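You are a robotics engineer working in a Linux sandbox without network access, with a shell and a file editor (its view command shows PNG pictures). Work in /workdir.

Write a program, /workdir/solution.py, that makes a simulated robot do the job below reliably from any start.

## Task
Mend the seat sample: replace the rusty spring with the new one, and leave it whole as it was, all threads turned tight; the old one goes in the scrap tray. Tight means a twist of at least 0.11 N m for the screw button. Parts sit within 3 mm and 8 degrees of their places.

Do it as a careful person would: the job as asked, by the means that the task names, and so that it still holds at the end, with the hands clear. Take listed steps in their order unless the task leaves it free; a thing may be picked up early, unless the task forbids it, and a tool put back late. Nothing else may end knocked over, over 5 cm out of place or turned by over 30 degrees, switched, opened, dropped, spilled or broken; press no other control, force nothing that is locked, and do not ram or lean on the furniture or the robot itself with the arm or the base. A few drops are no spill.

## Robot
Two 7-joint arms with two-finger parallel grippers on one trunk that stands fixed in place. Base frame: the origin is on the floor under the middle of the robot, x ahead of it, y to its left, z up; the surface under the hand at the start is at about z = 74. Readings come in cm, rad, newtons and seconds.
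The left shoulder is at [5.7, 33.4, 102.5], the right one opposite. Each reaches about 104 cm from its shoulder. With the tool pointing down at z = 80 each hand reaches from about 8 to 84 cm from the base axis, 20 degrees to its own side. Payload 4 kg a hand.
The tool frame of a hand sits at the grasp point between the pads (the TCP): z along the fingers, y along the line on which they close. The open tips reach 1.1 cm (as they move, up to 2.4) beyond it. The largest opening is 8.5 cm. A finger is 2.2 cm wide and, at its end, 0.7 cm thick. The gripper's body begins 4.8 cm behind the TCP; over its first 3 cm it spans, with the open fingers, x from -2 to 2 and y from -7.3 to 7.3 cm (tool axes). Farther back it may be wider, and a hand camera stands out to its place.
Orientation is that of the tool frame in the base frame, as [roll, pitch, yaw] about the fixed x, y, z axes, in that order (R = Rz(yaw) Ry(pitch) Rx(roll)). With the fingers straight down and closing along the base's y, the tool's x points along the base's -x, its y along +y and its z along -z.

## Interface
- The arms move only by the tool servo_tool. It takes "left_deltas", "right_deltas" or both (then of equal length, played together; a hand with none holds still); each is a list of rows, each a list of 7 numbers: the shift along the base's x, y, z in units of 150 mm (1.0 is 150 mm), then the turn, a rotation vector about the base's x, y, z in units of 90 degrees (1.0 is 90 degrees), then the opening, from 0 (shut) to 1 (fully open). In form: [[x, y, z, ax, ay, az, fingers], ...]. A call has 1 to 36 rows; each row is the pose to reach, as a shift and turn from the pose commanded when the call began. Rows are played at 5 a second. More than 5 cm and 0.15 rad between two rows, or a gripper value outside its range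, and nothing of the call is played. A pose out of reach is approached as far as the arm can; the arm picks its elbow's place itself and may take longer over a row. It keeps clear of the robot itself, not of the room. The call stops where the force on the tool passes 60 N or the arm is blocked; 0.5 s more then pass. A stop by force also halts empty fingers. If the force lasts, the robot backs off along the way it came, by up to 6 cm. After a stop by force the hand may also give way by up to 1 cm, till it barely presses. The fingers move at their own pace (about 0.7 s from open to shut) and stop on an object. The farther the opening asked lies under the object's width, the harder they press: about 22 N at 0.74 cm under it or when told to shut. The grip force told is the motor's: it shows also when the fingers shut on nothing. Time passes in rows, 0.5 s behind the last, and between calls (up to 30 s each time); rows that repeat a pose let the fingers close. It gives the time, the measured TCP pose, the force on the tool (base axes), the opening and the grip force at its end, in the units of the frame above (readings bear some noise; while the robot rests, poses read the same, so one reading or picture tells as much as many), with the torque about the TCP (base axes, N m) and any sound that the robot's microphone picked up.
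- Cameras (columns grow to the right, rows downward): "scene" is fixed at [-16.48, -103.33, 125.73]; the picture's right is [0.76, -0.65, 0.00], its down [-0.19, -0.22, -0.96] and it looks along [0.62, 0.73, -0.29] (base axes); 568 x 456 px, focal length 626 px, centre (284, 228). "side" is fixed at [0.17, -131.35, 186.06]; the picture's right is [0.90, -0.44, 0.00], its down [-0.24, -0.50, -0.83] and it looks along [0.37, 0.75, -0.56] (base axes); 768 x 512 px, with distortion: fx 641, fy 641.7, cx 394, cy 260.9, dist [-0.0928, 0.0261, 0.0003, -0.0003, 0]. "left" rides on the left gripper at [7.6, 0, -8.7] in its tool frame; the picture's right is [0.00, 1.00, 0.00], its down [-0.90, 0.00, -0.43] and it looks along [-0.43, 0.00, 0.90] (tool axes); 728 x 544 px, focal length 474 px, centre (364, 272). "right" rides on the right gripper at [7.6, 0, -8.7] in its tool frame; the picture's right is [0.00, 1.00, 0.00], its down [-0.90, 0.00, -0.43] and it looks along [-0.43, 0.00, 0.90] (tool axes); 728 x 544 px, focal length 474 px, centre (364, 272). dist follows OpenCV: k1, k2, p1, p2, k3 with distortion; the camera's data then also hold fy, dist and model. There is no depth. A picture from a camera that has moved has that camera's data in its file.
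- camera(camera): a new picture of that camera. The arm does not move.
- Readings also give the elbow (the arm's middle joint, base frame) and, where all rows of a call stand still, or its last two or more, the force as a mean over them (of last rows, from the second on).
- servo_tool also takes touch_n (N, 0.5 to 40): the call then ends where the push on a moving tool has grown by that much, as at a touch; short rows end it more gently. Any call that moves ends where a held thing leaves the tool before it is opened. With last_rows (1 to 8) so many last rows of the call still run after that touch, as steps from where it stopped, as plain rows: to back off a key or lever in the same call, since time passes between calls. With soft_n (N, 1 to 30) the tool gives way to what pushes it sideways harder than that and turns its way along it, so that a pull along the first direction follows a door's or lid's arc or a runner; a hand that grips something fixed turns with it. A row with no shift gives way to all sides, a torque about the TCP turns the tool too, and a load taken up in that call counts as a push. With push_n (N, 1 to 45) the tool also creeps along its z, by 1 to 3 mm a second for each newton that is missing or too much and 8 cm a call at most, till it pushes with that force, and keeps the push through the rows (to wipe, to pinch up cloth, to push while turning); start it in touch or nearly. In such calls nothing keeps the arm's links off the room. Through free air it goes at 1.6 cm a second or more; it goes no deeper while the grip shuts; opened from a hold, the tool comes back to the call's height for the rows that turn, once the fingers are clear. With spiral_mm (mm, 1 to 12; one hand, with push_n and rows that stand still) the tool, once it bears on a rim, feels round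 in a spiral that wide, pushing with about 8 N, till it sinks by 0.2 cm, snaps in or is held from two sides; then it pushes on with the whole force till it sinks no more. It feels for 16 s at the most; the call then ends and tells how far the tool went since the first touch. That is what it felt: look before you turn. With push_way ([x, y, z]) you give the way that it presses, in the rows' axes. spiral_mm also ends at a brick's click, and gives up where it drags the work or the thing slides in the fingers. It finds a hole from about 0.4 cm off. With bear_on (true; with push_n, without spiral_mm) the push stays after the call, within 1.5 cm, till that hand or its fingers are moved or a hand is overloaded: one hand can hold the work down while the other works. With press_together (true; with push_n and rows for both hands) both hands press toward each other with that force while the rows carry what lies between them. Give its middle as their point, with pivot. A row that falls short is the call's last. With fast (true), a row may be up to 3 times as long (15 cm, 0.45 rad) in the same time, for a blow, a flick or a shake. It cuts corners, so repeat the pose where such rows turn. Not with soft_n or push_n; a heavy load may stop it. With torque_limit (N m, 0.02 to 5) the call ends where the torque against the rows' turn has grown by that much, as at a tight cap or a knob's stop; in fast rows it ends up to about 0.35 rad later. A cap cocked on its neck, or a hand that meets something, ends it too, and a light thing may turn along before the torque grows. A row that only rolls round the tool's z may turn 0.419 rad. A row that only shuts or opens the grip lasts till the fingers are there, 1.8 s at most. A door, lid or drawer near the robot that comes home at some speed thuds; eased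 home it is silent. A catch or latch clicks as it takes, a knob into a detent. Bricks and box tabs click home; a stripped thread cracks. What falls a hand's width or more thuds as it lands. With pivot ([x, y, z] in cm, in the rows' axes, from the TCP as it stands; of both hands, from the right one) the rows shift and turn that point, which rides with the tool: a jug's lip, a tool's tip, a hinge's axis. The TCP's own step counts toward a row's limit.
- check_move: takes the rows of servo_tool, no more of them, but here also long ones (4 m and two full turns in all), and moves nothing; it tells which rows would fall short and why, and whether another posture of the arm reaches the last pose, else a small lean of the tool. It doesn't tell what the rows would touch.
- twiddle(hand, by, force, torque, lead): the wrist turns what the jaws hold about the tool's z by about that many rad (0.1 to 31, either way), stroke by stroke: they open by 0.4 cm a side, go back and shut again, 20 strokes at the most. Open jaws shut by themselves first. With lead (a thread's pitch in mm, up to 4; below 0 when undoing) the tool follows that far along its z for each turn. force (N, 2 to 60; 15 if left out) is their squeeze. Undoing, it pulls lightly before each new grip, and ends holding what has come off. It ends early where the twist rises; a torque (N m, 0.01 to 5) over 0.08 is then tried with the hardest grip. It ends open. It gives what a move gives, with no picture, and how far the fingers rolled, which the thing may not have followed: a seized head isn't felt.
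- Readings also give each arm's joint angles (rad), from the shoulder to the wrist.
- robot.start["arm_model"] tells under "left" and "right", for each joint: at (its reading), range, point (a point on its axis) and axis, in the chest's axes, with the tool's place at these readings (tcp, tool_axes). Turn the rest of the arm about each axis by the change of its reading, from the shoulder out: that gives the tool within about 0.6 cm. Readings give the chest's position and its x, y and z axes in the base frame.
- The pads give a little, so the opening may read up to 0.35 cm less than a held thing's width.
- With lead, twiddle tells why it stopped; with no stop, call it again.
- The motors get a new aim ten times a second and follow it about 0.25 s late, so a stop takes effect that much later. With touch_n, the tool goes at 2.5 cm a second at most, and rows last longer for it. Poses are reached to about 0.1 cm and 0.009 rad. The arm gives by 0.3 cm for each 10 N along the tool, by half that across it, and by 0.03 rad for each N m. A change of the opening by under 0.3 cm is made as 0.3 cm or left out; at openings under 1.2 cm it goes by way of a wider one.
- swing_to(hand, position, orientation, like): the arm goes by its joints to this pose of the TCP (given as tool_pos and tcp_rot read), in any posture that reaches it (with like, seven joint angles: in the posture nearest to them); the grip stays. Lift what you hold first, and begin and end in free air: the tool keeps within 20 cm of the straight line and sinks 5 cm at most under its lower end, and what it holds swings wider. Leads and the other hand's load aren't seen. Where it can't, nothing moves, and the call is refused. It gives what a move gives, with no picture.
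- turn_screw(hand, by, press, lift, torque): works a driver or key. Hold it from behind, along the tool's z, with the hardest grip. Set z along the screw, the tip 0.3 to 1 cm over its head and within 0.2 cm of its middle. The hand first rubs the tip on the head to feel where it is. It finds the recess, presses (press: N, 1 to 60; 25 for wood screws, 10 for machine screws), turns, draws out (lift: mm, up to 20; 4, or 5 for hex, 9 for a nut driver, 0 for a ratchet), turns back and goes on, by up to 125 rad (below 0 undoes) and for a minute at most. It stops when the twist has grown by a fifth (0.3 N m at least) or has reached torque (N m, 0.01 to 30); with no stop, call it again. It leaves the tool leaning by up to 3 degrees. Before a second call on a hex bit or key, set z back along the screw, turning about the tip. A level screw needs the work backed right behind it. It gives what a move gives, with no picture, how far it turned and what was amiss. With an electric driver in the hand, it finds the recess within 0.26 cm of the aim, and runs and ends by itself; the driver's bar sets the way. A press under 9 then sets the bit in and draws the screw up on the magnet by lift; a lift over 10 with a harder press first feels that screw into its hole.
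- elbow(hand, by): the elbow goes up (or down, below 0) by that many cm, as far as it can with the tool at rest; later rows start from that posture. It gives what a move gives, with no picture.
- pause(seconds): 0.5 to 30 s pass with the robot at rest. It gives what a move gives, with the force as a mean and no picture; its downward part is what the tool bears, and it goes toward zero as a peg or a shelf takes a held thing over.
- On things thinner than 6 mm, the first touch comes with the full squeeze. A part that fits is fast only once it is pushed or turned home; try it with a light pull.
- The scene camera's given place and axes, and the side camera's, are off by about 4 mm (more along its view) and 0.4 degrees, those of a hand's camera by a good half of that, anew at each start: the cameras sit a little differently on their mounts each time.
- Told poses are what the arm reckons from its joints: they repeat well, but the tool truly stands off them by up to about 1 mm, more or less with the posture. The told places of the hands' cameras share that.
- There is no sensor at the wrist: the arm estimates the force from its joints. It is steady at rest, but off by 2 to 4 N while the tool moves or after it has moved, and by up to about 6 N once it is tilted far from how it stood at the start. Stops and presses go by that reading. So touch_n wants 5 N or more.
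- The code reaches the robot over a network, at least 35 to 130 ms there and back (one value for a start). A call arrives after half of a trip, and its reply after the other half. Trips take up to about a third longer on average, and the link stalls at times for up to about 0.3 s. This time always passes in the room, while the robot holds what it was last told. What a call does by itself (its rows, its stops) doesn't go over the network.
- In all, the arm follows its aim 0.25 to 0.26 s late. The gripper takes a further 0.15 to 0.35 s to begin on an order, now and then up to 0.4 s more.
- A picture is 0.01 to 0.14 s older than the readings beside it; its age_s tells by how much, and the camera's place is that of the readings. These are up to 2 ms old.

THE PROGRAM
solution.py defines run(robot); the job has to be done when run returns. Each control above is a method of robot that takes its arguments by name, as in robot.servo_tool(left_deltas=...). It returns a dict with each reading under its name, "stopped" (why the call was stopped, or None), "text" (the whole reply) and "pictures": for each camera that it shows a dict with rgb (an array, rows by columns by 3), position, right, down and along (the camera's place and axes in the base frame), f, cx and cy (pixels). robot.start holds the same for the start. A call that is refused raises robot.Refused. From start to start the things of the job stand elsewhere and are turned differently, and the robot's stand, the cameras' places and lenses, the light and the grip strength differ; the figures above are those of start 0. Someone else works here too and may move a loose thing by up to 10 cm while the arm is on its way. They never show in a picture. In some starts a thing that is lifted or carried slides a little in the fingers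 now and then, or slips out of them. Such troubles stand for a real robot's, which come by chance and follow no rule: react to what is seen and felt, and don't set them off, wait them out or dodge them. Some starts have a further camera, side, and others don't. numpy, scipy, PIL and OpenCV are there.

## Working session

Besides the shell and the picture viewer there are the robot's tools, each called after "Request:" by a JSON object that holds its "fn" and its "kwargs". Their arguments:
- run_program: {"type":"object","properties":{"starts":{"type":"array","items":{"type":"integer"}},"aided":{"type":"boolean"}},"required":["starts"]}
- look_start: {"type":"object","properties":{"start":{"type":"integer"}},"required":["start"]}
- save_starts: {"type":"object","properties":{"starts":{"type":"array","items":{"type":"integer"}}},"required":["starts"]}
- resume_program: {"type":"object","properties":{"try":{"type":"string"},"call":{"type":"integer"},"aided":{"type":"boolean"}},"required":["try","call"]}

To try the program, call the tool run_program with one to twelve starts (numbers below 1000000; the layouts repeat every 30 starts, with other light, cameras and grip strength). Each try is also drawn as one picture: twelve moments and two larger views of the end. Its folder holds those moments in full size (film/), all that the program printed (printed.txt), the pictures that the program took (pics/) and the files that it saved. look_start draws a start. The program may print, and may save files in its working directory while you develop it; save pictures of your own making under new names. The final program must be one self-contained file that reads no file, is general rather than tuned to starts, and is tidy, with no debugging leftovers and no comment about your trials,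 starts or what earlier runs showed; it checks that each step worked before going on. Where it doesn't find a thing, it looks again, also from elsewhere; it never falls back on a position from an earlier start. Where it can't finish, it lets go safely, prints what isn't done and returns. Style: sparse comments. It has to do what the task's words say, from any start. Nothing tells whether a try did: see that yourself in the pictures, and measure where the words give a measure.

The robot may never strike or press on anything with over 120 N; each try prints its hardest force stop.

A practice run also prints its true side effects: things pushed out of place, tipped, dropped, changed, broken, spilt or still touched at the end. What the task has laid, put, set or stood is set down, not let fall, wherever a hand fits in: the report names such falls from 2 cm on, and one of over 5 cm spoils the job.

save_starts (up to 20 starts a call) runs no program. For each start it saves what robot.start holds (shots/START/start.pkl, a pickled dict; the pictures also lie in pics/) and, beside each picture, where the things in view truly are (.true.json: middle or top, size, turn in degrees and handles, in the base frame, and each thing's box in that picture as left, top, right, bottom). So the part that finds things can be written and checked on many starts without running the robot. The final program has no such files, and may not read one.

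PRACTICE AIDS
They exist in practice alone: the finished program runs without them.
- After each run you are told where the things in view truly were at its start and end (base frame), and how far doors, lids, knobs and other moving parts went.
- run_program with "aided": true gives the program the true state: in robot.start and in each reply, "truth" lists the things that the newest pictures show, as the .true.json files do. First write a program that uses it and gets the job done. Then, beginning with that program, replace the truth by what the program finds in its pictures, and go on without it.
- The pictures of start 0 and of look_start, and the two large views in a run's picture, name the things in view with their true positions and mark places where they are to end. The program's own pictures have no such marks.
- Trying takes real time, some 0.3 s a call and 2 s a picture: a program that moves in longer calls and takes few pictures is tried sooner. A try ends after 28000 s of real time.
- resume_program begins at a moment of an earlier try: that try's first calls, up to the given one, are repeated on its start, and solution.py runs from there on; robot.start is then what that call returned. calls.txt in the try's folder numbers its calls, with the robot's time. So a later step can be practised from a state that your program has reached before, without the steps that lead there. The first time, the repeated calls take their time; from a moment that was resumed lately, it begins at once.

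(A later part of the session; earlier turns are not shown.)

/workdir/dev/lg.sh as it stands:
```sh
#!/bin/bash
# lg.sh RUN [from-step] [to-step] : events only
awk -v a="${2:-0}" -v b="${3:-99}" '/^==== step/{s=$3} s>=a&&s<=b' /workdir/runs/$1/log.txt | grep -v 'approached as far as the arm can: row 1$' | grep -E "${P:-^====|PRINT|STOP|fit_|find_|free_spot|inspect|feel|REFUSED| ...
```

Request:
{"fn": "run_program", "kwargs": {"starts": [0,6,20,10], "aided": true}}

```text
start 0: the program ran to its end; ended at 877 s after 513 calls; force stops 0; side effects: none; picture: runs/015_start0/film.png
truly, at the start (base frame, cm): frame block middle [60.5, 21.3, 77.9], turned -90.0 degrees; frame block middle [60.5, -4.3, 77.9], turned -90.0 degrees; seat slat middle [60.5, 8.5, 80.1], turned -90.0 degrees; spring middle [60.5, 16.6, 83.2], turned -90.0 degrees; spring middle [58.0, 32.7, 77.0], turned 35.0 degrees; spring middle [60.5, 5.8, 83.2], turned -90.0 degrees; spring middle [60.5, 0.4, 83.2], turned -90.0 degrees; edge foam block middle [60.5, 21.3, 83.2], turned -90.0 degrees; edge foam block middle [60.5, -4.3, 83.2], turned -90.0 degrees; felt pad middle [60.5, 8.5, 86.8], turned -90.0 degrees; firm foam pad middle [60.5, 8.5, 88.3], turned -90.0 degrees; soft foam pad middle [60.5, 8.5, 90.0], turned -90.0 degrees; cover pad middle [60.5, 8.5, 91.7], turned -90.0 degrees; screw button middle [60.5, 21.3, 93.4], turned -90.0 degrees; screw button middle [60.5, -4.3, 93.4], turned -90.0 degrees; rusty spring middle [60.5, 11.2, 83.2], turned -90.0 degrees
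truly, at the end (base frame, cm): frame block middle [60.5, 21.3, 77.9], turned -90.0 degrees; frame block middle [60.5, -4.3, 77.9], turned -90.0 degrees; seat slat middle [60.5, 8.5, 80.1], turned -90.0 degrees; spring middle [60.5, 16.6, 83.2], turned -90.0 degrees; spring middle [60.4, 11.2, 83.2], turned 65.0 degrees; spring middle [60.5, 5.8, 83.2], turned -90.0 degrees; spring middle [60.5, 0.4, 83.2], turned -90.0 degrees; edge foam block middle [60.5, 21.3, 83.2], turned -90.0 degrees; edge foam block middle [60.5, -4.3, 83.2], turned -90.0 degrees; felt pad middle [60.5, 8.5, 91.4], turned -90.0 degrees; firm foam pad middle [46.8, 9.0, 78.3], turned -91.0 degrees; soft foam pad middle [47.0, 8.8, 76.6], turned -90.0 degrees; cover pad middle [46.9, 8.8, 74.9], turned -90.0 degrees; screw button middle [60.9, -17.0, 74.9], turned -42.0 degrees; rusty spring middle [48.8, -18.3, 77.4], turned -90.0 degrees; scrap tray top [48.5, -18.5, 74.4], turned -90.0 degrees
Trying to put back the felt pad: the felt pad is nowhere to be seen
Trying to put back the felt pad: the left hand met something on its way
Trying to put back the felt pad: the felt pad is nowhere to be seen
Trying to put back the felt pad: the felt pad is nowhere to be seen
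Trying to put back the felt pad: the felt pad is nowhere to be seen
Not done: put back the felt pad; put back the firm foam pad; put back the soft foam pad; put back the cover pad; screw on the left button; screw on the right button

start 6: the program ran to its end; ended at 413 s after 209 calls; force stops 0; side effects: seat button is still touched; picture: runs/015_start6/film.png
truly, at the start (base frame, cm): frame block middle [65.5, 31.3, 77.9], turned -90.0 degrees; frame block middle [65.5, 5.7, 77.9], turned -90.0 degrees; seat slat middle [65.5, 18.5, 80.1], turned -90.0 degrees; spring middle [65.5, 26.6, 83.2], turned -90.0 degrees; spring middle [76.0, 30.4, 77.0], turned 16.0 degrees; spring middle [65.5, 15.8, 83.2], turned -90.0 degrees; spring middle [65.5, 10.4, 83.2], turned -90.0 degrees; edge foam block middle [65.5, 31.3, 83.2], turned -90.0 degrees; edge foam block middle [65.5, 5.7, 83.2], turned -90.0 degrees; felt pad middle [65.5, 18.5, 86.8], turned -90.0 degrees; firm foam pad middle [65.5, 18.5, 88.3], turned -90.0 degrees; soft foam pad middle [65.5, 18.5, 90.0], turned -90.0 degrees; cover pad middle [65.5, 18.5, 91.7], turned -90.0 degrees; screw button middle [65.5, 31.3, 93.4], turned -90.0 degrees; screw button middle [65.5, 5.7, 93.4], turned -90.0 degrees; rusty spring middle [65.5, 21.2, 83.2], turned -90.0 degrees
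truly, at the end (base frame, cm): frame block middle [65.5, 31.3, 77.9], turned -90.0 degrees; frame block middle [65.5, 5.7, 77.9], turned -90.0 degrees; seat slat middle [65.5, 18.5, 80.1], turned -90.0 degrees; spring middle [65.5, 26.6, 83.2], turned -90.0 degrees; spring middle [76.0, 30.4, 77.0], turned 16.0 degrees; spring middle [65.5, 15.8, 83.2], turned -90.0 degrees; spring middle [65.5, 10.4, 83.2], turned -90.0 degrees; edge foam block middle [65.5, 31.3, 83.2], turned -90.0 degrees; edge foam block middle [65.5, 5.7, 83.2], turned -90.0 degrees; felt pad middle [65.5, 18.5, 86.8], turned -90.0 degrees; firm foam pad middle [65.5, 18.5, 88.3], turned -90.0 degrees; soft foam pad middle [65.5, 18.5, 90.0], turned -90.0 degrees; cover pad middle [65.5, 18.5, 91.7], turned -90.0 degrees; screw button middle [37.1, 31.8, 109.1], turned -79.0 degrees; screw button middle [51.8, 42.6, 74.9], turned -23.0 degrees; rusty spring middle [65.5, 21.2, 83.2], turned -90.0 degrees
Trying to take off the left button: the left button does not sit right in the hand
Trying to take off the left button: the left button does not sit right in the hand
Trying to take off the left button: the left button does not sit right in the hand
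Trying to take off the left button: the left button does not sit right in the hand
Trying to take off the left button: the left button does not sit right in the hand
Withdrawing: the left button does not sit right in the hand
Not done: take off the left button; take off the cover pad; take off the soft foam pad; take off the firm foam pad; take off the felt pad; scrap the rusty spring; fit the new spring; put back the felt pad; put back the firm foam pad; put back the soft foam pad; put back the cover pad; screw on the left button; screw on the right button

start 20: the program ran to its end; ended at 1264 s after 658 calls; force stops 0; side effects: none; picture: runs/015_start20/film.png
truly, at the start (base frame, cm): frame block middle [60.5, 21.3, 77.9], turned -90.0 degrees; frame block middle [60.5, -4.3, 77.9], turned -90.0 degrees; seat slat middle [60.5, 8.5, 80.1], turned -90.0 degrees; spring middle [60.5, 16.6, 83.2], turned -90.0 degrees; spring middle [47.7, 19.4, 77.0], turned -122.0 degrees; spring middle [60.5, 5.8, 83.2], turned -90.0 degrees; spring middle [60.5, 0.4, 83.2], turned -90.0 degrees; edge foam block middle [60.5, 21.3, 83.2], turned -90.0 degrees; edge foam block middle [60.5, -4.3, 83.2], turned -90.0 degrees; felt pad middle [60.5, 8.5, 86.8], turned -90.0 degrees; firm foam pad middle [60.5, 8.5, 88.3], turned -90.0 degrees; soft foam pad middle [60.5, 8.5, 90.0], turned -90.0 degrees; cover pad middle [60.5, 8.5, 91.7], turned -90.0 degrees; screw button middle [60.5, 21.3, 93.4], turned -90.0 degrees; screw button middle [60.5, -4.3, 93.4], turned -90.0 degrees; rusty spring middle [60.5, 11.2, 83.2], turned -90.0 degrees
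truly, at the end (base frame, cm): frame block middle [60.5, 21.3, 77.9], turned -90.0 degrees; frame block middle [60.4, -4.3, 77.9], turned -90.0 degrees; seat slat middle [60.4, 8.5, 80.1], turned -90.0 degrees; spring middle [60.4, 16.6, 83.1], turned -90.0 degrees; spring middle [60.4, 11.3, 83.1], turned -113.0 degrees; spring middle [60.4, 5.8, 83.1], turned -90.0 degrees; spring middle [60.4, 0.4, 83.1], turned -90.0 degrees; edge foam block middle [60.4, 21.3, 83.1], turned -90.0 degrees; edge foam block middle [60.4, -4.3, 83.1], turned -90.0 degrees; felt pad middle [60.4, 8.6, 86.7], turned -90.0 degrees; firm foam pad middle [60.5, 8.5, 88.2], turned -90.0 degrees; soft foam pad middle [60.5, 8.4, 89.9], turned -90.0 degrees; cover pad middle [60.5, 8.6, 91.6], turned -90.0 degrees; screw button middle [60.5, 21.3, 93.4], turned 118.0 degrees; screw button middle [60.4, -4.3, 93.4], turned -71.0 degrees; rusty spring middle [48.4, -18.5, 77.4], turned -88.0 degrees
Trying to put back the soft foam pad: the soft foam pad does not go onto the rods

start 10: the program ran to its end; ended at 452 s after 259 calls; force stops 0; side effects: seat base on the floor; seat rail on the floor; seat rail on the floor; seat spring on the floor; seat spring on the floor; seat spring on the floor; picture: runs/015_start10/film.png
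truly, at the start (base frame, cm): frame block middle [65.5, 21.3, 77.9], turned -90.0 degrees; frame block middle [65.5, -4.3, 77.9], turned -90.0 degrees; seat slat middle [65.5, 8.5, 80.1], turned -90.0 degrees; spring middle [65.5, 16.6, 83.2], turned -90.0 degrees; spring middle [57.1, 37.0, 77.0], turned 124.0 degrees; spring middle [65.5, 5.8, 83.2], turned -90.0 degrees; spring middle [65.5, 0.4, 83.2], turned -90.0 degrees; edge foam block middle [65.5, 21.3, 83.2], turned -90.0 degrees; edge foam block middle [65.5, -4.3, 83.2], turned -90.0 degrees; felt pad middle [65.5, 8.5, 86.8], turned -90.0 degrees; firm foam pad middle [65.5, 8.5, 88.3], turned -90.0 degrees; soft foam pad middle [65.5, 8.5, 90.0], turned -90.0 degrees; cover pad middle [65.5, 8.5, 91.7], turned -90.0 degrees; screw button middle [65.5, 21.3, 93.4], turned -90.0 degrees; screw button middle [65.5, -4.3, 93.4], turned -90.0 degrees; rusty spring middle [65.5, 11.2, 83.2], turned -90.0 degrees
truly, at the end (base frame, cm): frame block middle [35.6, 45.3, 92.9], turned -87.0 degrees; frame block middle [36.9, 21.9, 82.7], turned -87.0 degrees; seat slat middle [36.2, 32.7, 89.8], turned -87.0 degrees; spring middle [35.8, 38.8, 95.8], turned -88.0 degrees; spring middle [56.9, 37.3, 77.0], turned 122.0 degrees; spring middle [36.3, 28.9, 91.5], turned -87.0 degrees; spring middle [36.6, 24.0, 89.3], turned -86.0 degrees; edge foam block middle [35.5, 43.2, 97.8], turned -86.0 degrees; edge foam block middle [36.9, 19.8, 87.5], turned -87.0 degrees; felt pad middle [36.1, 30.0, 95.9], turned -87.0 degrees; firm foam pad middle [36.2, 27.0, 101.9], turned -87.0 degrees; soft foam pad middle [34.6, 11.5, 0.8], turned -97.0 degrees; cover pad middle [40.1, 11.8, 1.7], turned -97.0 degrees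; screw button middle [48.0, 37.1, 74.9], turned -2.0 degrees; screw button middle [66.0, -18.0, 74.9], turned -44.0 degrees; rusty spring middle [36.0, 33.9, 93.7], turned -87.0 degrees
Trying to take off the firm foam pad: the left hand met something on its way
Trying to take off the firm foam pad: the left hand met something on its way
Trying to take off the firm foam pad: the left hand met something on its way
Trying to take off the firm foam pad: the left hand met something on its way
Trying to take off the firm foam pad: the left hand met something on its way
Withdrawing: the left hand met something on its way
Not done: take off the firm foam pad; take off the felt pad; scrap the rusty spring; fit the new spring; put back the felt pad; put back the firm foam pad; put back the soft foam pad; put back the cover pad; screw on the left button; screw on the right button
```

```bash
cd /workdir; tail -1 runs/015_start20/log.txt; P=. W=190 dev/lg.sh 015_start10 5 5 | head -48
```

```text
END 658 1263.7 1795.5245983600616
==== step 5 take off the firm foam pad at call 232
#233[415|605] l n=3 d=[0.   0.   8.64] a=[0. 0. 0.] o=7.0  -> [51.97 16.86 99.35] h=1.56 q7=-1.72 el=23 F=[-3.0, -1.1, -1.2] Tz=-0.13 w=6.98 gf=0.1 
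#234[417|607] l n=5 d=[13.58 -1.79  6.03] a=[ 0.02 -0.   -0.  ] o=7.0  -> [ 65.58  15.   105.42] h=1.56 q7=-1.75 el=21 F=[-2.4, -1.5, -1.6] Tz=-0.15 w=6.98 gf=0.0 
#235 pic left
     fit_resting firm foam pad [65.46  8.49 87.29] h=89.80 tilt=0.00 moved=[-0.05 -0.08  0.01] m=0.74 s=1.00
     fit_resting firm foam pad [65.46  8.49 87.29] h=89.80 tilt=0.00 moved=[0.46 0.49 0.01] m=0.74 s=1.00
     fit_resting firm foam pad [65.44  4.26 87.28] h=89.77 tilt=0.00 moved=[0.44 0.26 0.01] m=0.12 s=1.00
     fit_resting firm foam pad [65.47 11.8  87.3 ] h=89.80 tilt=0.00 moved=[ 0.47 -0.2   0.02] m=0.32 s=0.84
     fit_resting firm foam pad [65.48 16.21 87.31] h=89.81 tilt=0.00 moved=[0.48 0.21 0.03] m=0.26 s=0.72
     find_rod [65.53 21.28 73.88] moved=[ 0.03 -0.01  0.  ]
     find_rod None moved=None
     inspect [65.47  8.48 73.88] h=89.73 tilt=0.00
#236[418|608] l n=2 d=[-0.1   1.29 -6.04] a=[-0.    0.01  0.  ] o=7.0  -> [65.41 16.28 99.38] h=1.56 q7=-1.70 el=21 F=[-2.1, -0.7, -1.5] Tz=-0.16 w=6.98 gf=0.2 
#237[419|609] l n=2 d=[ 0.07  0.01 -6.84] a=[ 0.01 -0.    0.  ] o=7.0  -> [65.54 16.3  92.54] h=1.57 q7=-1.69 el=20 F=[-1.5, 0.4, -0.2] Tz=0.04 w=6.98 gf=0.0 
#238[421|610] l n=6 d=[-0.06 -0.01 -2.8 ] a=[-0.    0.   -0.01] o=7.0 {'touch_n': 12.0} -> [65.46 16.31 89.62] h=1.57 q7=-1.67 el=20 F=[-1.3, -0.2, 0.2] Tz=0.02 w=6.98 gf=0.0 
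#239 pic left
     fit_resting firm foam pad [65.44  8.47 87.1 ] h=89.78 tilt=0.00 moved=[-0.02 -0.02 -0.19] m=0.96 s=0.49
#240[422|611] l n=1 d=[ 0.01 -0.04 -0.07] a=[-0.  0. -0.] o=7.0  -> [65.43 16.23 89.66] h=1.57 q7=-1.67 el=20 F=[-1.2, 0.1, 0.0] Tz=-0.03 w=6.98 gf=0.0 
#241[423|614] l n=1 d=[0. 0. 0.] a=[0. 0. 0.] o=4.0  -> [65.41 16.24 89.74] h=1.57 q7=-1.67 el=20 F=[-2.1, 1.0, 1.7] Tz=-0.01 w=4.25 gf=7.2 
#242[425|619] l n=15 d=[0. 0. 7.] a=[0. 0. 0.] o=4.0 {'touch_n': 12.0} -> [65.47 16.29 91.73] h=1.57 q7=-1.68 el=20 F=[-4.3, 1.0, -3.4] Tz=-0.06 w=4.88 gf=29.8 STOP
     ~ stopped in row 7 (left hand): the force on the tool changed by as much as was asked; the commanded pose now lies on the row's line, as far along as the tool got
#243[426|622] l n=11 d=[-0.06 -0.05  5.01] a=[-0. -0.  0.] o=4.0 {'touch_n': 12.0} -> [65.4  16.31 91.67] h=1.57 q7=-1.68 el=20 F=[-5.1, 0.6, -6.5] Tz=0.04 w=5.42 gf=36.9 STOP
     ~ stopped in row 3 (left hand): the force on the tool changed by as much as was asked; the commanded pose now lies on the row's line, as far along as the tool got
PRINT Trying to take off the firm foam pad: the left hand met something on its way
     free_spot firm foam pad [75.   21.   73.88] h=89.73 tilt=0.00 rel=[ 9.53 12.52  0.  ]
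#244[428|626] l n=3 d=[0.   0.   7.71] a=[0. 0. 0.] o=4.0  -> [65.13 16.65 91.88] h=1.58 q7=-1.71 el=20 F=[-1.9, 2.5, -21.3] Tz=-0.23 w=5.26 gf=31.1 STOP
     ~ stopped in row 3 (left hand): the arm was blocked; the commanded pose is now the measured one
#245[430|630] l n=3 d=[ 0.27 -0.34  7.5 ] a=[-0.02 -0.08 -0.01] o=4.0  -> [64.87 16.68 92.16] h=1.59 q7=-1.73 el=20 F=[-0.3, 1.8, -11.8] Tz=-0.36 w=5.5 gf=36.8 STOP
     ~ stopped in row 3 (left hand): the arm was blocked; the commanded pose is now the measured one
PRINT Trying to take off the firm foam pad: the left hand met something on its way
     free_spot firm foam pad [75.   21.   73.88] h=89.73 tilt=0.00 rel=[ 9.53 12.52  0.  ]
#246[432|635] l n=3 d=[0.   0.   7.22] a=[0. 0. 0.] o=4.0  -> [64.48 16.73 92.34] h=1.60 q7=-1.76 el=20 F=[-3.5, 4.7, -12.2] Tz=-0.47 w=5.54 gf=36.7 STOP
     ~ stopped in row 3 (left hand): the arm was blocked; the commanded pose is now the measured one
#247[433|640] l n=3 d=[ 0.39 -0.05  7.04] a=[-0.04 -0.06 -0.01] o=4.0  -> [64.35 16.69 92.44] h=1.61 q7=-1.77 el=20 F=[-5.0, 2.3, -9.3] Tz=-0.31 w=5.54 gf=37.4 STOP
     ~ stopped in row 3 (left hand): the arm was blocked; the commanded pose is now the measured one
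PRINT Trying to take off the firm foam pad: the left hand met something on its way
     free_spot firm foam pad [75.   21.   73.88] h=89.73 tilt=0.00 rel=[ 9.53 12.52  0.  ]
#248[435|644] l n=2 d=[0.   0.   6.94] a=[0. 0. 0.] o=4.0  -> [64.18 16.8  92.74] h=1.62 q7=-1.81 el=20 F=[-5.9, 1.8, -7.8] Tz=-0.37 w=5.58 gf=37.2 STOP
     ~ stopped in row 2 (left hand): the arm was blocked; the commanded pose is now the measured one
#249[436|648] l n=2 d=[ 0.17 -0.11  6.64] a=[-0.03 -0.06 -0.02] o=4.0  -> [64.11 16.81 92.82] h=1.62 q7=-1.81 el=20 F=[-4.2, 2.7, -8.0] Tz=-0.38 w=5.58 gf=36.9 STOP
     ~ stopped in row 2 (left hand): the arm was blocked; the commanded pose is now the measured one
PRINT Trying to take off the firm foam pad: the left hand met something on its way
     free_spot firm foam pad [75.   21.   73.88] h=89.73 tilt=0.00 rel=[ 9.53 12.52  0.  ]
#250[439|653] l n=2 d=[0.   0.   6.56] a=[0. 0. 0.] o=4.0  -> [64.04 16.67 93.05] h=1.63 q7=-1.92 el=22 F=[-4.8, 1.7, -7.5] Tz=-0.49 w=5.58 gf=36.9 STOP
     ~ left hand out of reach, approached as far as the arm can: row 2 (row 2: joint 6 at its end (1 is at the shoulder); short by 0.9 cm and 0.0 rad) | stopped in row 2 (left hand): the arm
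#251[440|656] l n=2 d=[0.07 0.14 6.33] a=[-0.03 -0.03 -0.02] o=4.0  -> [63.97 16.64 93.14] h=1.63 q7=-1.93 el=22 F=[-5.9, 0.8, -7.2] Tz=-0.33 w=5.58 gf=36.8 STOP
     ~ left hand out of reach, approached as far as the arm can: row 2 (row 2: joint 6 at its end (1 is at the shoulder); short by 1.1 cm and 0.0 rad) | stopped in row 2 (left hand): the arm
PRINT Trying to take off the firm foam pad: the left hand met something on its way
```

```bash
cd /workdir; ls runs/015_start10/film | head -20; ls runs/015_start10/pics | grep png | tail -5; P='^====|w=4\.[0-9]+ gf=[1-9]|fit_|STOP' W=170 dev/lg.sh 015_start10 3 4 | head -50
```

```text
00_0s.png
01_26s.png
02_52s.png
03_70s.png
04_98s.png
05_127s.png
06_158s.png
07_199s.png
08_251s.png
09_297s.png
10_372s.png
11_452s.png
258_left.png
265_left.png
272_left.png
275_left.png
279_left.png
==== step 3 take off the cover pad at call 191
     fit_resting cover pad [65.52  8.49 90.72] h=89.80 tilt=0.00 moved=[ 0.02 -0.04  0.04] m=0.71 s=1.00
     fit_resting cover pad [65.52  8.49 90.72] h=89.80 tilt=0.00 moved=[0.02 0.49 0.04] m=0.71 s=1.00
     fit_resting cover pad [65.53 11.95 90.72] h=89.81 tilt=0.00 moved=[ 0.03 -0.05  0.04] m=0.22 s=0.83
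     fit_resting cover pad [65.5   4.51 90.71] h=89.78 tilt=0.00 moved=[0.   0.51 0.03] m=0.10 s=0.89
     fit_resting cover pad [65.54 15.32 90.73] h=89.83 tilt=0.00 moved=[ 0.04 -0.68  0.06] m=0.21 s=0.73
     fit_resting cover pad [65.48  8.46 90.6 ] h=89.72 tilt=0.00 moved=[-0.04 -0.03 -0.12] m=0.89 s=0.52
     fit_held cover pad hold=[-7.86  0.08  3.03] rot=[0.01 3.14 0.1 ] world=[52.08  8.93 75.21] h=89.57 tilt=3.03 m=0.76 s=0.50
     fit_resting cover pad [51.95  9.15 73.87] h=89.89 tilt=0.00 moved=[-0.05  0.15 -0.01] m=0.78 s=1.00
==== step 4 take off the soft foam pad at call 212
     fit_resting soft foam pad [65.49  8.49 89.09] h=89.76 tilt=0.00 moved=[-0.02 -0.02  0.01] m=0.75 s=1.00
     fit_resting soft foam pad [65.49  8.49 89.09] h=89.76 tilt=0.00 moved=[0.49 0.49 0.01] m=0.75 s=1.00
     fit_resting soft foam pad [65.5  11.94 89.09] h=89.76 tilt=0.00 moved=[ 0.5  -0.06  0.01] m=0.23 s=0.84
     fit_resting soft foam pad [65.47  4.43 89.09] h=89.76 tilt=0.00 moved=[0.47 0.43 0.01] m=0.13 s=0.92
     fit_resting soft foam pad [65.52 15.93 89.09] h=89.75 tilt=0.00 moved=[ 0.52 -0.07  0.02] m=0.15 s=0.73
     fit_resting soft foam pad [65.47  8.48 88.93] h=89.77 tilt=0.00 moved=[-0.02 -0.01 -0.16] m=0.80 s=0.51
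#221[401|588] l n=1 d=[0. 0. 0.] a=[0. 0. 0.] o=4.0  -> [65.41 16.27 91.63] h=1.56 q7=-1.67 el=20 F=[-2.5, -0.3, 2.9] Tz=-0.09 w=4.17 gf=4.9 
     fit_held soft foam pad hold=[-7.78  0.09  2.61] rot=[-0.01  0.69 -0.05] world=[52.2   8.96 77.46] h=89.78 tilt=0.75 m=0.95 s=0.46
     fit_resting soft foam pad [52.01  8.94 75.64] h=89.70 tilt=0.00 moved=[ 0.01 -0.06 -0.03] m=0.75 s=1.00
```

View /workdir/runs/015_start10/film.png

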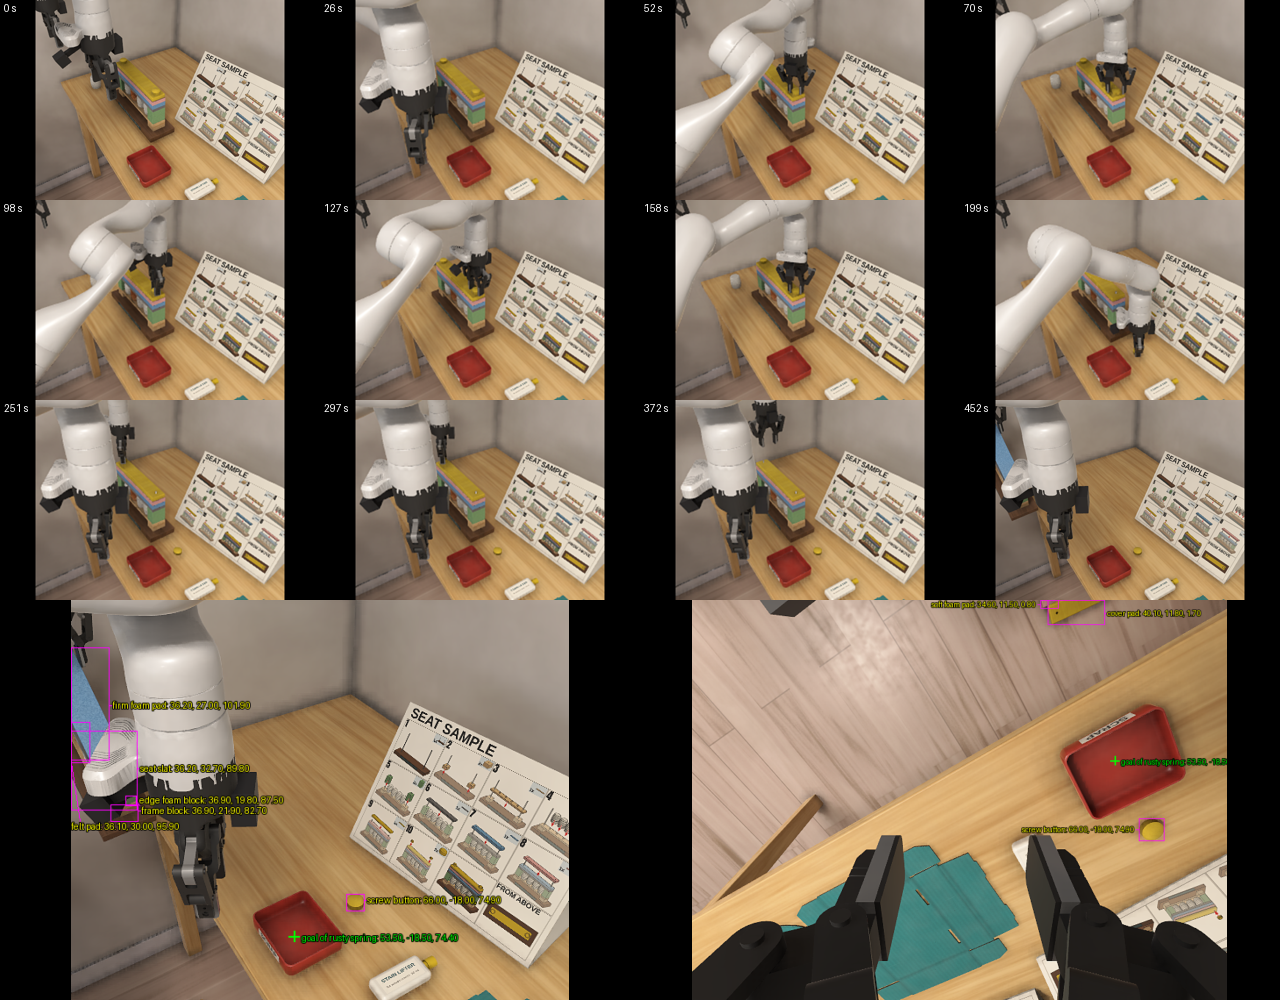

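```bash
cd /workdir; for r in 015_start0 015_start20; do echo $r; P='^====|d=\[0. 0. 0.\] a=\[0. 0. 0.\] o=4.0|fit_held|STOP|PRINT|d=\[0\. +0\. +[3-8]\.[0-9]* *\] a=\[0. 0. 0.\] o=4.0' W=185 dev/lg.sh $r 3 6 | sed 's/a=\[0. 0. 0.\]//; s/q7=.*el=[0-9]*//' ; done
```

```text
015_start0
==== step 3 take off the cover pad at call 182
#193[378|544] l n=1 d=[0. 0. 0.]  o=4.0  -> [60.6  16.44 93.27] h=1.57  F=[-0.6, -0.8, 0.3] Tz=0.09 w=5.52 gf=22.3 
#194[380|546] l n=8 d=[0.  0.  3.6]  o=4.0 {'touch_n': 12.0} -> [60.56 16.45 96.83] h=1.57  F=[-0.4, -1.8, -0.6] Tz=0.11 w=5.52 gf=21.4 
     fit_held cover pad hold=[-7.78  0.08  2.54] rot=[-0.03  0.23 -0.31] world=[47.11  9.04 75.84] h=90.32 tilt=0.24 m=0.90 s=0.47
==== step 4 take off the soft foam pad at call 204
#213[400|568] l n=1 d=[0. 0. 0.]  o=4.0  -> [60.54 16.39 91.56] h=1.57  F=[0.3, -0.5, 3.3] Tz=0.13 w=4.37 gf=6.4 
#214[403|573] l n=11 d=[0.  0.  5.2]  o=4.0 {'touch_n': 12.0} -> [60.57 16.44 96.71] h=1.57  F=[-0.8, -2.4, -1.8] Tz=0.06 w=4.33 gf=6.7 
     fit_held soft foam pad hold=[-7.79 -0.01  2.51] rot=[ 0.05  0.12 -0.06] world=[47.08  8.97 77.71] h=90.18 tilt=0.29 m=0.98 s=0.43
==== step 5 take off the firm foam pad at call 224
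#233[424|592] l n=1 d=[0. 0. 0.]  o=4.0  -> [60.52 16.36 89.74] h=1.58  F=[-0.5, -1.1, 3.0] Tz=0.07 w=4.33 gf=7.1 
#234[428|598] l n=15 d=[0. 0. 7.]  o=4.0 {'touch_n': 12.0} -> [60.48 16.44 96.64] h=1.58  F=[-0.2, -0.8, -1.6] Tz=0.11 w=4.37 gf=6.8 
     fit_held firm foam pad hold=[-7.75 -0.    2.54] rot=[0.02 0.2  0.23] world=[47.02  9.08 79.28] h=89.84 tilt=0.27 m=0.95 s=0.43
==== step 6 take off the felt pad at call 244
#253[449|620] l n=1 d=[0. 0. 0.]  o=4.0  -> [60.5  16.42 88.87] h=1.58  F=[-0.5, -0.7, 2.8] Tz=0.08 w=4.56 gf=12.3 
#254[453|627] l n=17 d=[0.  0.  8.2]  o=4.0 {'touch_n': 12.0} -> [60.48 16.47 96.97] h=1.58  F=[0.9, -1.2, -2.4] Tz=0.07 w=4.51 gf=12.0 
     fit_held felt pad hold=[-7.77  0.    2.79] rot=[-0.01  0.64  0.03] world=[47.08  8.99 80.83] h=89.87 tilt=0.53 m=0.90 s=0.47
015_start20
==== step 3 take off the cover pad at call 179
#189[397|579] l n=1 d=[0. 0. 0.]  o=4.0  -> [60.47 16.55 93.24] h=1.57  F=[-1.4, 1.1, -1.2] Tz=-0.03 w=5.52 gf=42.9 
#190[400|581] l n=8 d=[0.  0.  3.6]  o=4.0 {'touch_n': 12.0} -> [60.52 16.56 96.82] h=1.57  F=[0.2, 0.0, -2.2] Tz=-0.28 w=5.52 gf=42.9 
     fit_held cover pad hold=[-7.78 -0.11  2.74] rot=[ 0.22  0.29 -0.29] world=[71.99  6.05 75.79] h=90.07 tilt=0.46 m=0.99 s=0.47
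==== step 4 take off the soft foam pad at call 201
#211[422|602] l n=1 d=[0. 0. 0.]  o=4.0  -> [60.47 16.5  91.59] h=1.57  F=[-0.3, 1.8, 1.0] Tz=-0.09 w=4.19 gf=7.4 
#212[425|606] l n=11 d=[0.  0.  5.2]  o=4.0 {'touch_n': 12.0} -> [60.46 16.52 96.69] h=1.57  F=[-0.3, 2.1, -1.6] Tz=-0.29 w=5.49 gf=43.1 
     fit_held soft foam pad hold=[-7.78 -0.03  2.46] rot=[0.03 0.53 0.05] world=[71.97  6.   77.82] h=89.96 tilt=0.36 m=0.91 s=0.45
==== step 5 take off the firm foam pad at call 223
#233[447|628] l n=1 d=[0. 0. 0.]  o=4.0  -> [60.47 16.53 89.77] h=1.57  F=[-3.2, 0.9, 1.7] Tz=-0.14 w=4.19 gf=6.4 
#234[451|632] l n=15 d=[0. 0. 7.]  o=4.0 {'touch_n': 12.0} -> [60.44 16.57 96.64] h=1.57  F=[-1.1, 1.1, -2.3] Tz=-0.24 w=5.49 gf=42.7 
     fit_held firm foam pad hold=[-7.9  -0.02  2.39] rot=[-0.02  0.26  0.05] world=[71.99  5.93 79.49] h=89.97 tilt=0.19 m=0.91 s=0.44
==== step 6 take off the felt pad at call 245
#255[473|657] l n=1 d=[0. 0. 0.]  o=4.0  -> [60.48 16.52 88.62] h=1.57  F=[-1.6, 1.6, 3.7] Tz=-0.12 w=4.4 gf=16.2 
#256[477|666] l n=17 d=[0.  0.  8.2]  o=4.0 {'touch_n': 12.0} -> [60.46 16.52 96.66] h=1.57  F=[-0.4, 0.1, -2.5] Tz=-0.18 w=4.4 gf=15.8 
     fit_held felt pad hold=[-7.83  0.02  2.54] rot=[ 0.03 -0.06 -0.12] world=[71.91  5.89 81.01] h=89.50 tilt=0.08 m=0.88 s=0.45
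```

```bash
cd /workdir; P=. W=200 dev/lg.sh 015_start0 9 9 | sed 's/a=\[[-0. ]*\]//; s/q7=.*el=[0-9]*//' | grep -v '~ stopped in' | head -62
```

```text
==== step 9 put back the felt pad at call 316
#317[533|704] l n=5 d=[-13.39   1.66  -6.07]  o=6.8  -> [47.08 16.84 99.42] h=1.57  F=[0.4, -0.6, -0.4] Tz=0.05 w=6.8 gf=0.1 
#318[535|705] l n=2 d=[ 0.01  0.04 -5.33]  o=6.8  -> [47.11 16.91 94.17] h=1.57  F=[0.7, -1.1, 0.4] Tz=0.13 w=6.8 gf=0.0 
#319 pic left
     fit_resting felt pad [47.1   9.15 79.14] h=90.14 tilt=0.00 moved=[-0.01  0.08  0.  ] m=0.87 s=1.00
#320[536|707] l n=1 d=[0. 0. 0.]  o=7.0  -> [47.11 16.91 94.18] h=1.58  F=[-0.2, -0.9, 0.5] Tz=0.16 w=7.08 gf=0.0 
#321[537|708] l n=3 d=[ -0.03   0.04 -10.39] a=[ 0.   -0.   -0.01] o=7.0  -> [47.1  16.93 83.75] h=1.57  F=[-0.3, -1.9, -0.6] Tz=0.24 w=7.08 gf=0.0 
#322[539|708] l n=5 d=[-0.02  0.02 -2.16] a=[-0.01  0.   -0.  ] o=7.0 {'touch_n': 12.0} -> [47.15 16.94 81.61] h=1.57  F=[-0.3, -1.5, 0.4] Tz=0.17 w=7.08 gf=0.0 
#323 pic left
     fit_resting felt pad [47.08  8.96 79.  ] h=90.36 tilt=0.00 moved=[-0.02 -0.19 -0.14] m=0.95 s=0.51
#324[540|710] l n=1 d=[-0.12 -0.18 -0.16]  o=7.0  -> [47.01 16.78 81.5 ] h=1.57  F=[1.1, -0.9, -0.1] Tz=0.2 w=7.08 gf=0.0 
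#325[542|713] l n=1 d=[0. 0. 0.]  o=4.0  -> [47.05 16.77 81.64] h=1.57  F=[0.9, -1.1, 3.5] Tz=0.09 w=4.56 gf=12.6 
#326[544|715] l n=5 d=[0. 0. 2.]  o=4.0 {'touch_n': 12.0} -> [47.02 16.77 83.45] h=1.57  F=[0.2, -1.4, -1.1] Tz=0.1 w=4.51 gf=12.1 
#327[545|718] l n=5 d=[ 0.    0.   16.03]  o=4.0  -> [46.99 16.81 99.56] h=1.57  F=[0.4, -1.5, -2.2] Tz=0.06 w=4.51 gf=12.0 
#328[547|720] l n=4 d=[13.56 -0.37 -0.08]  o=4.0  -> [60.6  16.39 99.38] h=1.57  F=[0.0, -2.7, -0.6] Tz=0.04 w=4.51 gf=11.9 
#329[547|721] l n=1 d=[-0.05  0.05 -1.55]  o=4.0  -> [60.48 16.49 97.82] h=1.57  F=[0.5, -0.6, 0.5] Tz=0.1 w=4.51 gf=11.9 
#330 pic left
     T felt pad (60.5, 8.6, 96.0) -90.0 0 95.3
     fit_held felt pad hold=[-7.81  0.04  2.44] rot=[ 0.01 -0.22 -0.09] world=[60.53  8.68 95.38] h=90.16 tilt=0.24 m=0.87 s=0.45
#331[548|723] l n=1 d=[ 0.05 -0.04 -1.17]  o=4.0  -> [60.5  16.38 96.7 ] h=1.57  F=[-0.3, -1.8, -0.6] Tz=0.06 w=4.51 gf=11.8 
#332[549|724] l n=1 d=[ 0.03  0.07 -0.55]  o=4.0  -> [60.61 16.52 96.14] h=1.57  F=[-0.3, -0.5, -1.9] Tz=0.12 w=4.51 gf=11.6 
#333[550|726] l n=4 d=[-0.08 -0.07 -1.14]  o=4.0 {'touch_n': 12.0} -> [60.54 16.41 94.96] h=1.57  F=[0.9, -1.2, -0.2] Tz=0.02 w=4.51 gf=12.0 
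#334[558|743] l n=36 d=[-0.01  0.04 -1.26]  o=4.0 {'touch_n': 12.0} -> [60.51 16.46 93.79] h=1.57  F=[0.6, -0.6, 0.6] Tz=0.04 w=4.51 gf=11.8 
#335 pic left
     T felt pad (60.5, 8.5, 92.3) -90.0 2 91.1
     fit_held felt pad hold=[-7.88  0.08  2.25] rot=[ 0.   -2.03 -0.35] world=[60.57  8.59 91.53] h=90.25 tilt=1.92 m=0.90 s=0.44
#336[559|745] l n=1 d=[ 0.02 -0.03  2.91] a=[ 0.03 -0.   -0.  ] o=4.0  -> [60.43 16.43 96.61] h=1.56  F=[-0.1, -0.7, -1.9] Tz=0.04 w=4.51 gf=12.3 
#337[560|746] l n=1 d=[ 0.1   0.   -0.41] a=[-0.01 -0.    0.  ] o=4.0  -> [60.6  16.43 96.22] h=1.57  F=[0.4, -1.1, 0.2] Tz=0.11 w=4.51 gf=11.8 
#338[561|748] l n=4 d=[-0.07  0.   -1.17]  o=4.0 {'touch_n': 12.0} -> [60.54 16.47 95.06] h=1.57  F=[0.2, -0.4, -0.4] Tz=0.36 w=4.51 gf=12.2 
#339[569|765] l n=36 d=[-0.01 -0.04 -1.31]  o=4.0 {'touch_n': 12.0} -> [60.5  16.39 93.82] h=1.57  F=[0.3, -0.7, 0.0] Tz=0.21 w=4.51 gf=11.9 
#340 pic left
     fit_held felt pad hold=[-7.85  0.11  2.05] rot=[-0.   -3.65 -0.57] world=[60.56  8.6  91.53] h=90.24 tilt=1.93 m=0.87 s=0.43
#341[570|767] l n=1 d=[ 0.03 -0.04  2.9 ] a=[ 0.03  0.   -0.  ] o=4.0  -> [60.57 16.36 96.61] h=1.55  F=[0.0, -1.0, -1.8] Tz=0.04 w=4.51 gf=11.8 
#342[571|768] l n=1 d=[-0.04 -0.01 -0.39] a=[-0.   -0.01  0.01] o=4.0  -> [60.53 16.27 96.34] h=1.57  F=[-0.7, -0.8, -1.3] Tz=0.12 w=4.51 gf=11.7 
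#343[572|770] l n=5 d=[-0.    0.08 -1.27] a=[ 0.    0.   -0.01] o=4.0 {'touch_n': 12.0} -> [60.52 16.42 94.96] h=1.56  F=[0.8, -2.1, -0.8] Tz=0.24 w=4.51 gf=12.3 
#344[580|785] l n=36 d=[ 0.01 -0.07 -1.19]  o=4.0 {'touch_n': 12.0} -> [60.52 16.36 93.84] h=1.56  F=[0.9, -1.2, 0.7] Tz=0.09 w=4.56 gf=12.3 
#345 pic left
     T felt pad (60.5, 8.5, 92.3) -90.0 3 91.1
     fit_held felt pad hold=[-7.85  0.12  1.94] rot=[-0.   -4.89 -0.69] world=[60.55  8.64 91.42] h=90.16 tilt=1.44 m=0.84 s=0.43
#346[582|790] l n=12 d=[ 0.01 -0.06 -4.76] a=[ 0.02 -0.01 -0.  ] o=4.0 {'touch_n': 12.0} -> [60.52 16.29 92.24] h=1.56  F=[1.9, -1.8, -1.0] Tz=0.3 w=5.08 gf=22.4 STOP
#347[584|793] l n=24 d=[ 0.01  0.01 -3.56] a=[ 0.01  0.   -0.  ] o=4.0 {'touch_n': 6} -> [60.55 16.29 92.22] h=1.56  F=[1.5, -1.4, 0.9] Tz=0.35 w=5.44 gf=21.3 STOP
#348[585|796] l n=1 d=[0. 0. 0.]  o=7.0  -> [60.49 16.29 92.19] h=1.56  F=[0.3, -1.2, -0.1] Tz=0.1 w=7.03 gf=0.1 
#349[586|797] l n=1 d=[0.  0.  2.2]  o=7.0  -> [60.46 16.34 94.39] h=1.56  F=[0.2, -1.3, -0.8] Tz=0.11 w=7.03 gf=0.1 
#350[587|797] l n=2 d=[0.   0.   5.09]  o=7.0  -> [60.52 16.28 99.5 ] h=1.56  F=[1.0, 0.2, -0.7] Tz=0.17 w=7.03 gf=0.0 
#351[588|798] l n=2 d=[ 0.04 -1.14  5.98] a=[-0.08 -0.    0.01] o=7.0  -> [ 60.49  15.2  105.46] h=1.57  F=[0.0, -1.1, -0.2] Tz=0.11 w=7.03 gf=0.0 
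#352 pic left
     T felt pad (60.5, 8.5, 91.4) -90.0 6 89.3
     fit_resting felt pad [60.13  8.69 86.18] h=89.66 tilt=0.00 moved=[-0.44  0.05  0.  ] m=0.45 s=1.00
     fit_resting felt pad [59.91  0.53 86.18] h=89.10 tilt=0.00 moved=[-0.09 -0.47  0.  ] m=0.35 s=1.00
     fit_resting felt pad [60.    6.63 86.18] h=89.13 tilt=0.00 moved=[-0.5  -0.37  0.  ] m=0.22 s=1.00
     fit_resting felt pad [60.07 11.   86.18] h=89.15 tilt=0.00 moved=[-0.43  0.    0.  ] m=0.13 s=0.87
     fit_resting felt pad [59.86 -2.81 86.18] h=89.11 tilt=0.00 moved=[-0.14  0.19  0.  ] m=0.00 s=0.86
#353[590|800] l n=3 d=[-3.92  7.44  1.52]  o=7.0  -> [ 56.59  22.58 106.99] h=1.57  F=[0.6, -1.4, -0.8] Tz=0.04 w=7.03 gf=0.1 
#354 pic left
     fit_resting felt pad [60.76  7.76 86.18] h=90.19 tilt=0.00 moved=[ 0.19 -0.88  0.  ] m=0.38 s=1.00
     fit_resting felt pad [60.76  7.76 86.18] h=90.19 tilt=0.00 moved=[-0.24  0.26  0.  ] m=0.37 s=1.00
     fit_resting felt pad [60.82  3.6  86.18] h=90.67 tilt=0.00 moved=[-0.18  0.1   0.  ] m=0.24 s=0.91
     fit_resting felt pad [60.75 11.5  86.18] h=90.19 tilt=0.00 moved=[-0.25 -0.   -0.  ] m=0.00 s=1.00
     fit_resting felt pad [60.87 -0.45 86.18] h=90.75 tilt=0.00 moved=[-0.13  0.05 -0.  ] m=0.07 s=0.80
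#355[592|803] l n=7 d=[-11.02 -17.94   2.99] a=[ 0.01 -0.   -0.  ] o=7.0  -> [ 45.54   4.63 109.97] h=1.57  F=[0.8, -0.7, -1.6] Tz=0.04 w=7.03 gf=0.0 
#356 pic left
     fit_resting felt pad [60.06  8.65 86.18] h=89.36 tilt=0.00 moved=[-0.51  0.01 -0.  ] m=0.00 s=0.65
```

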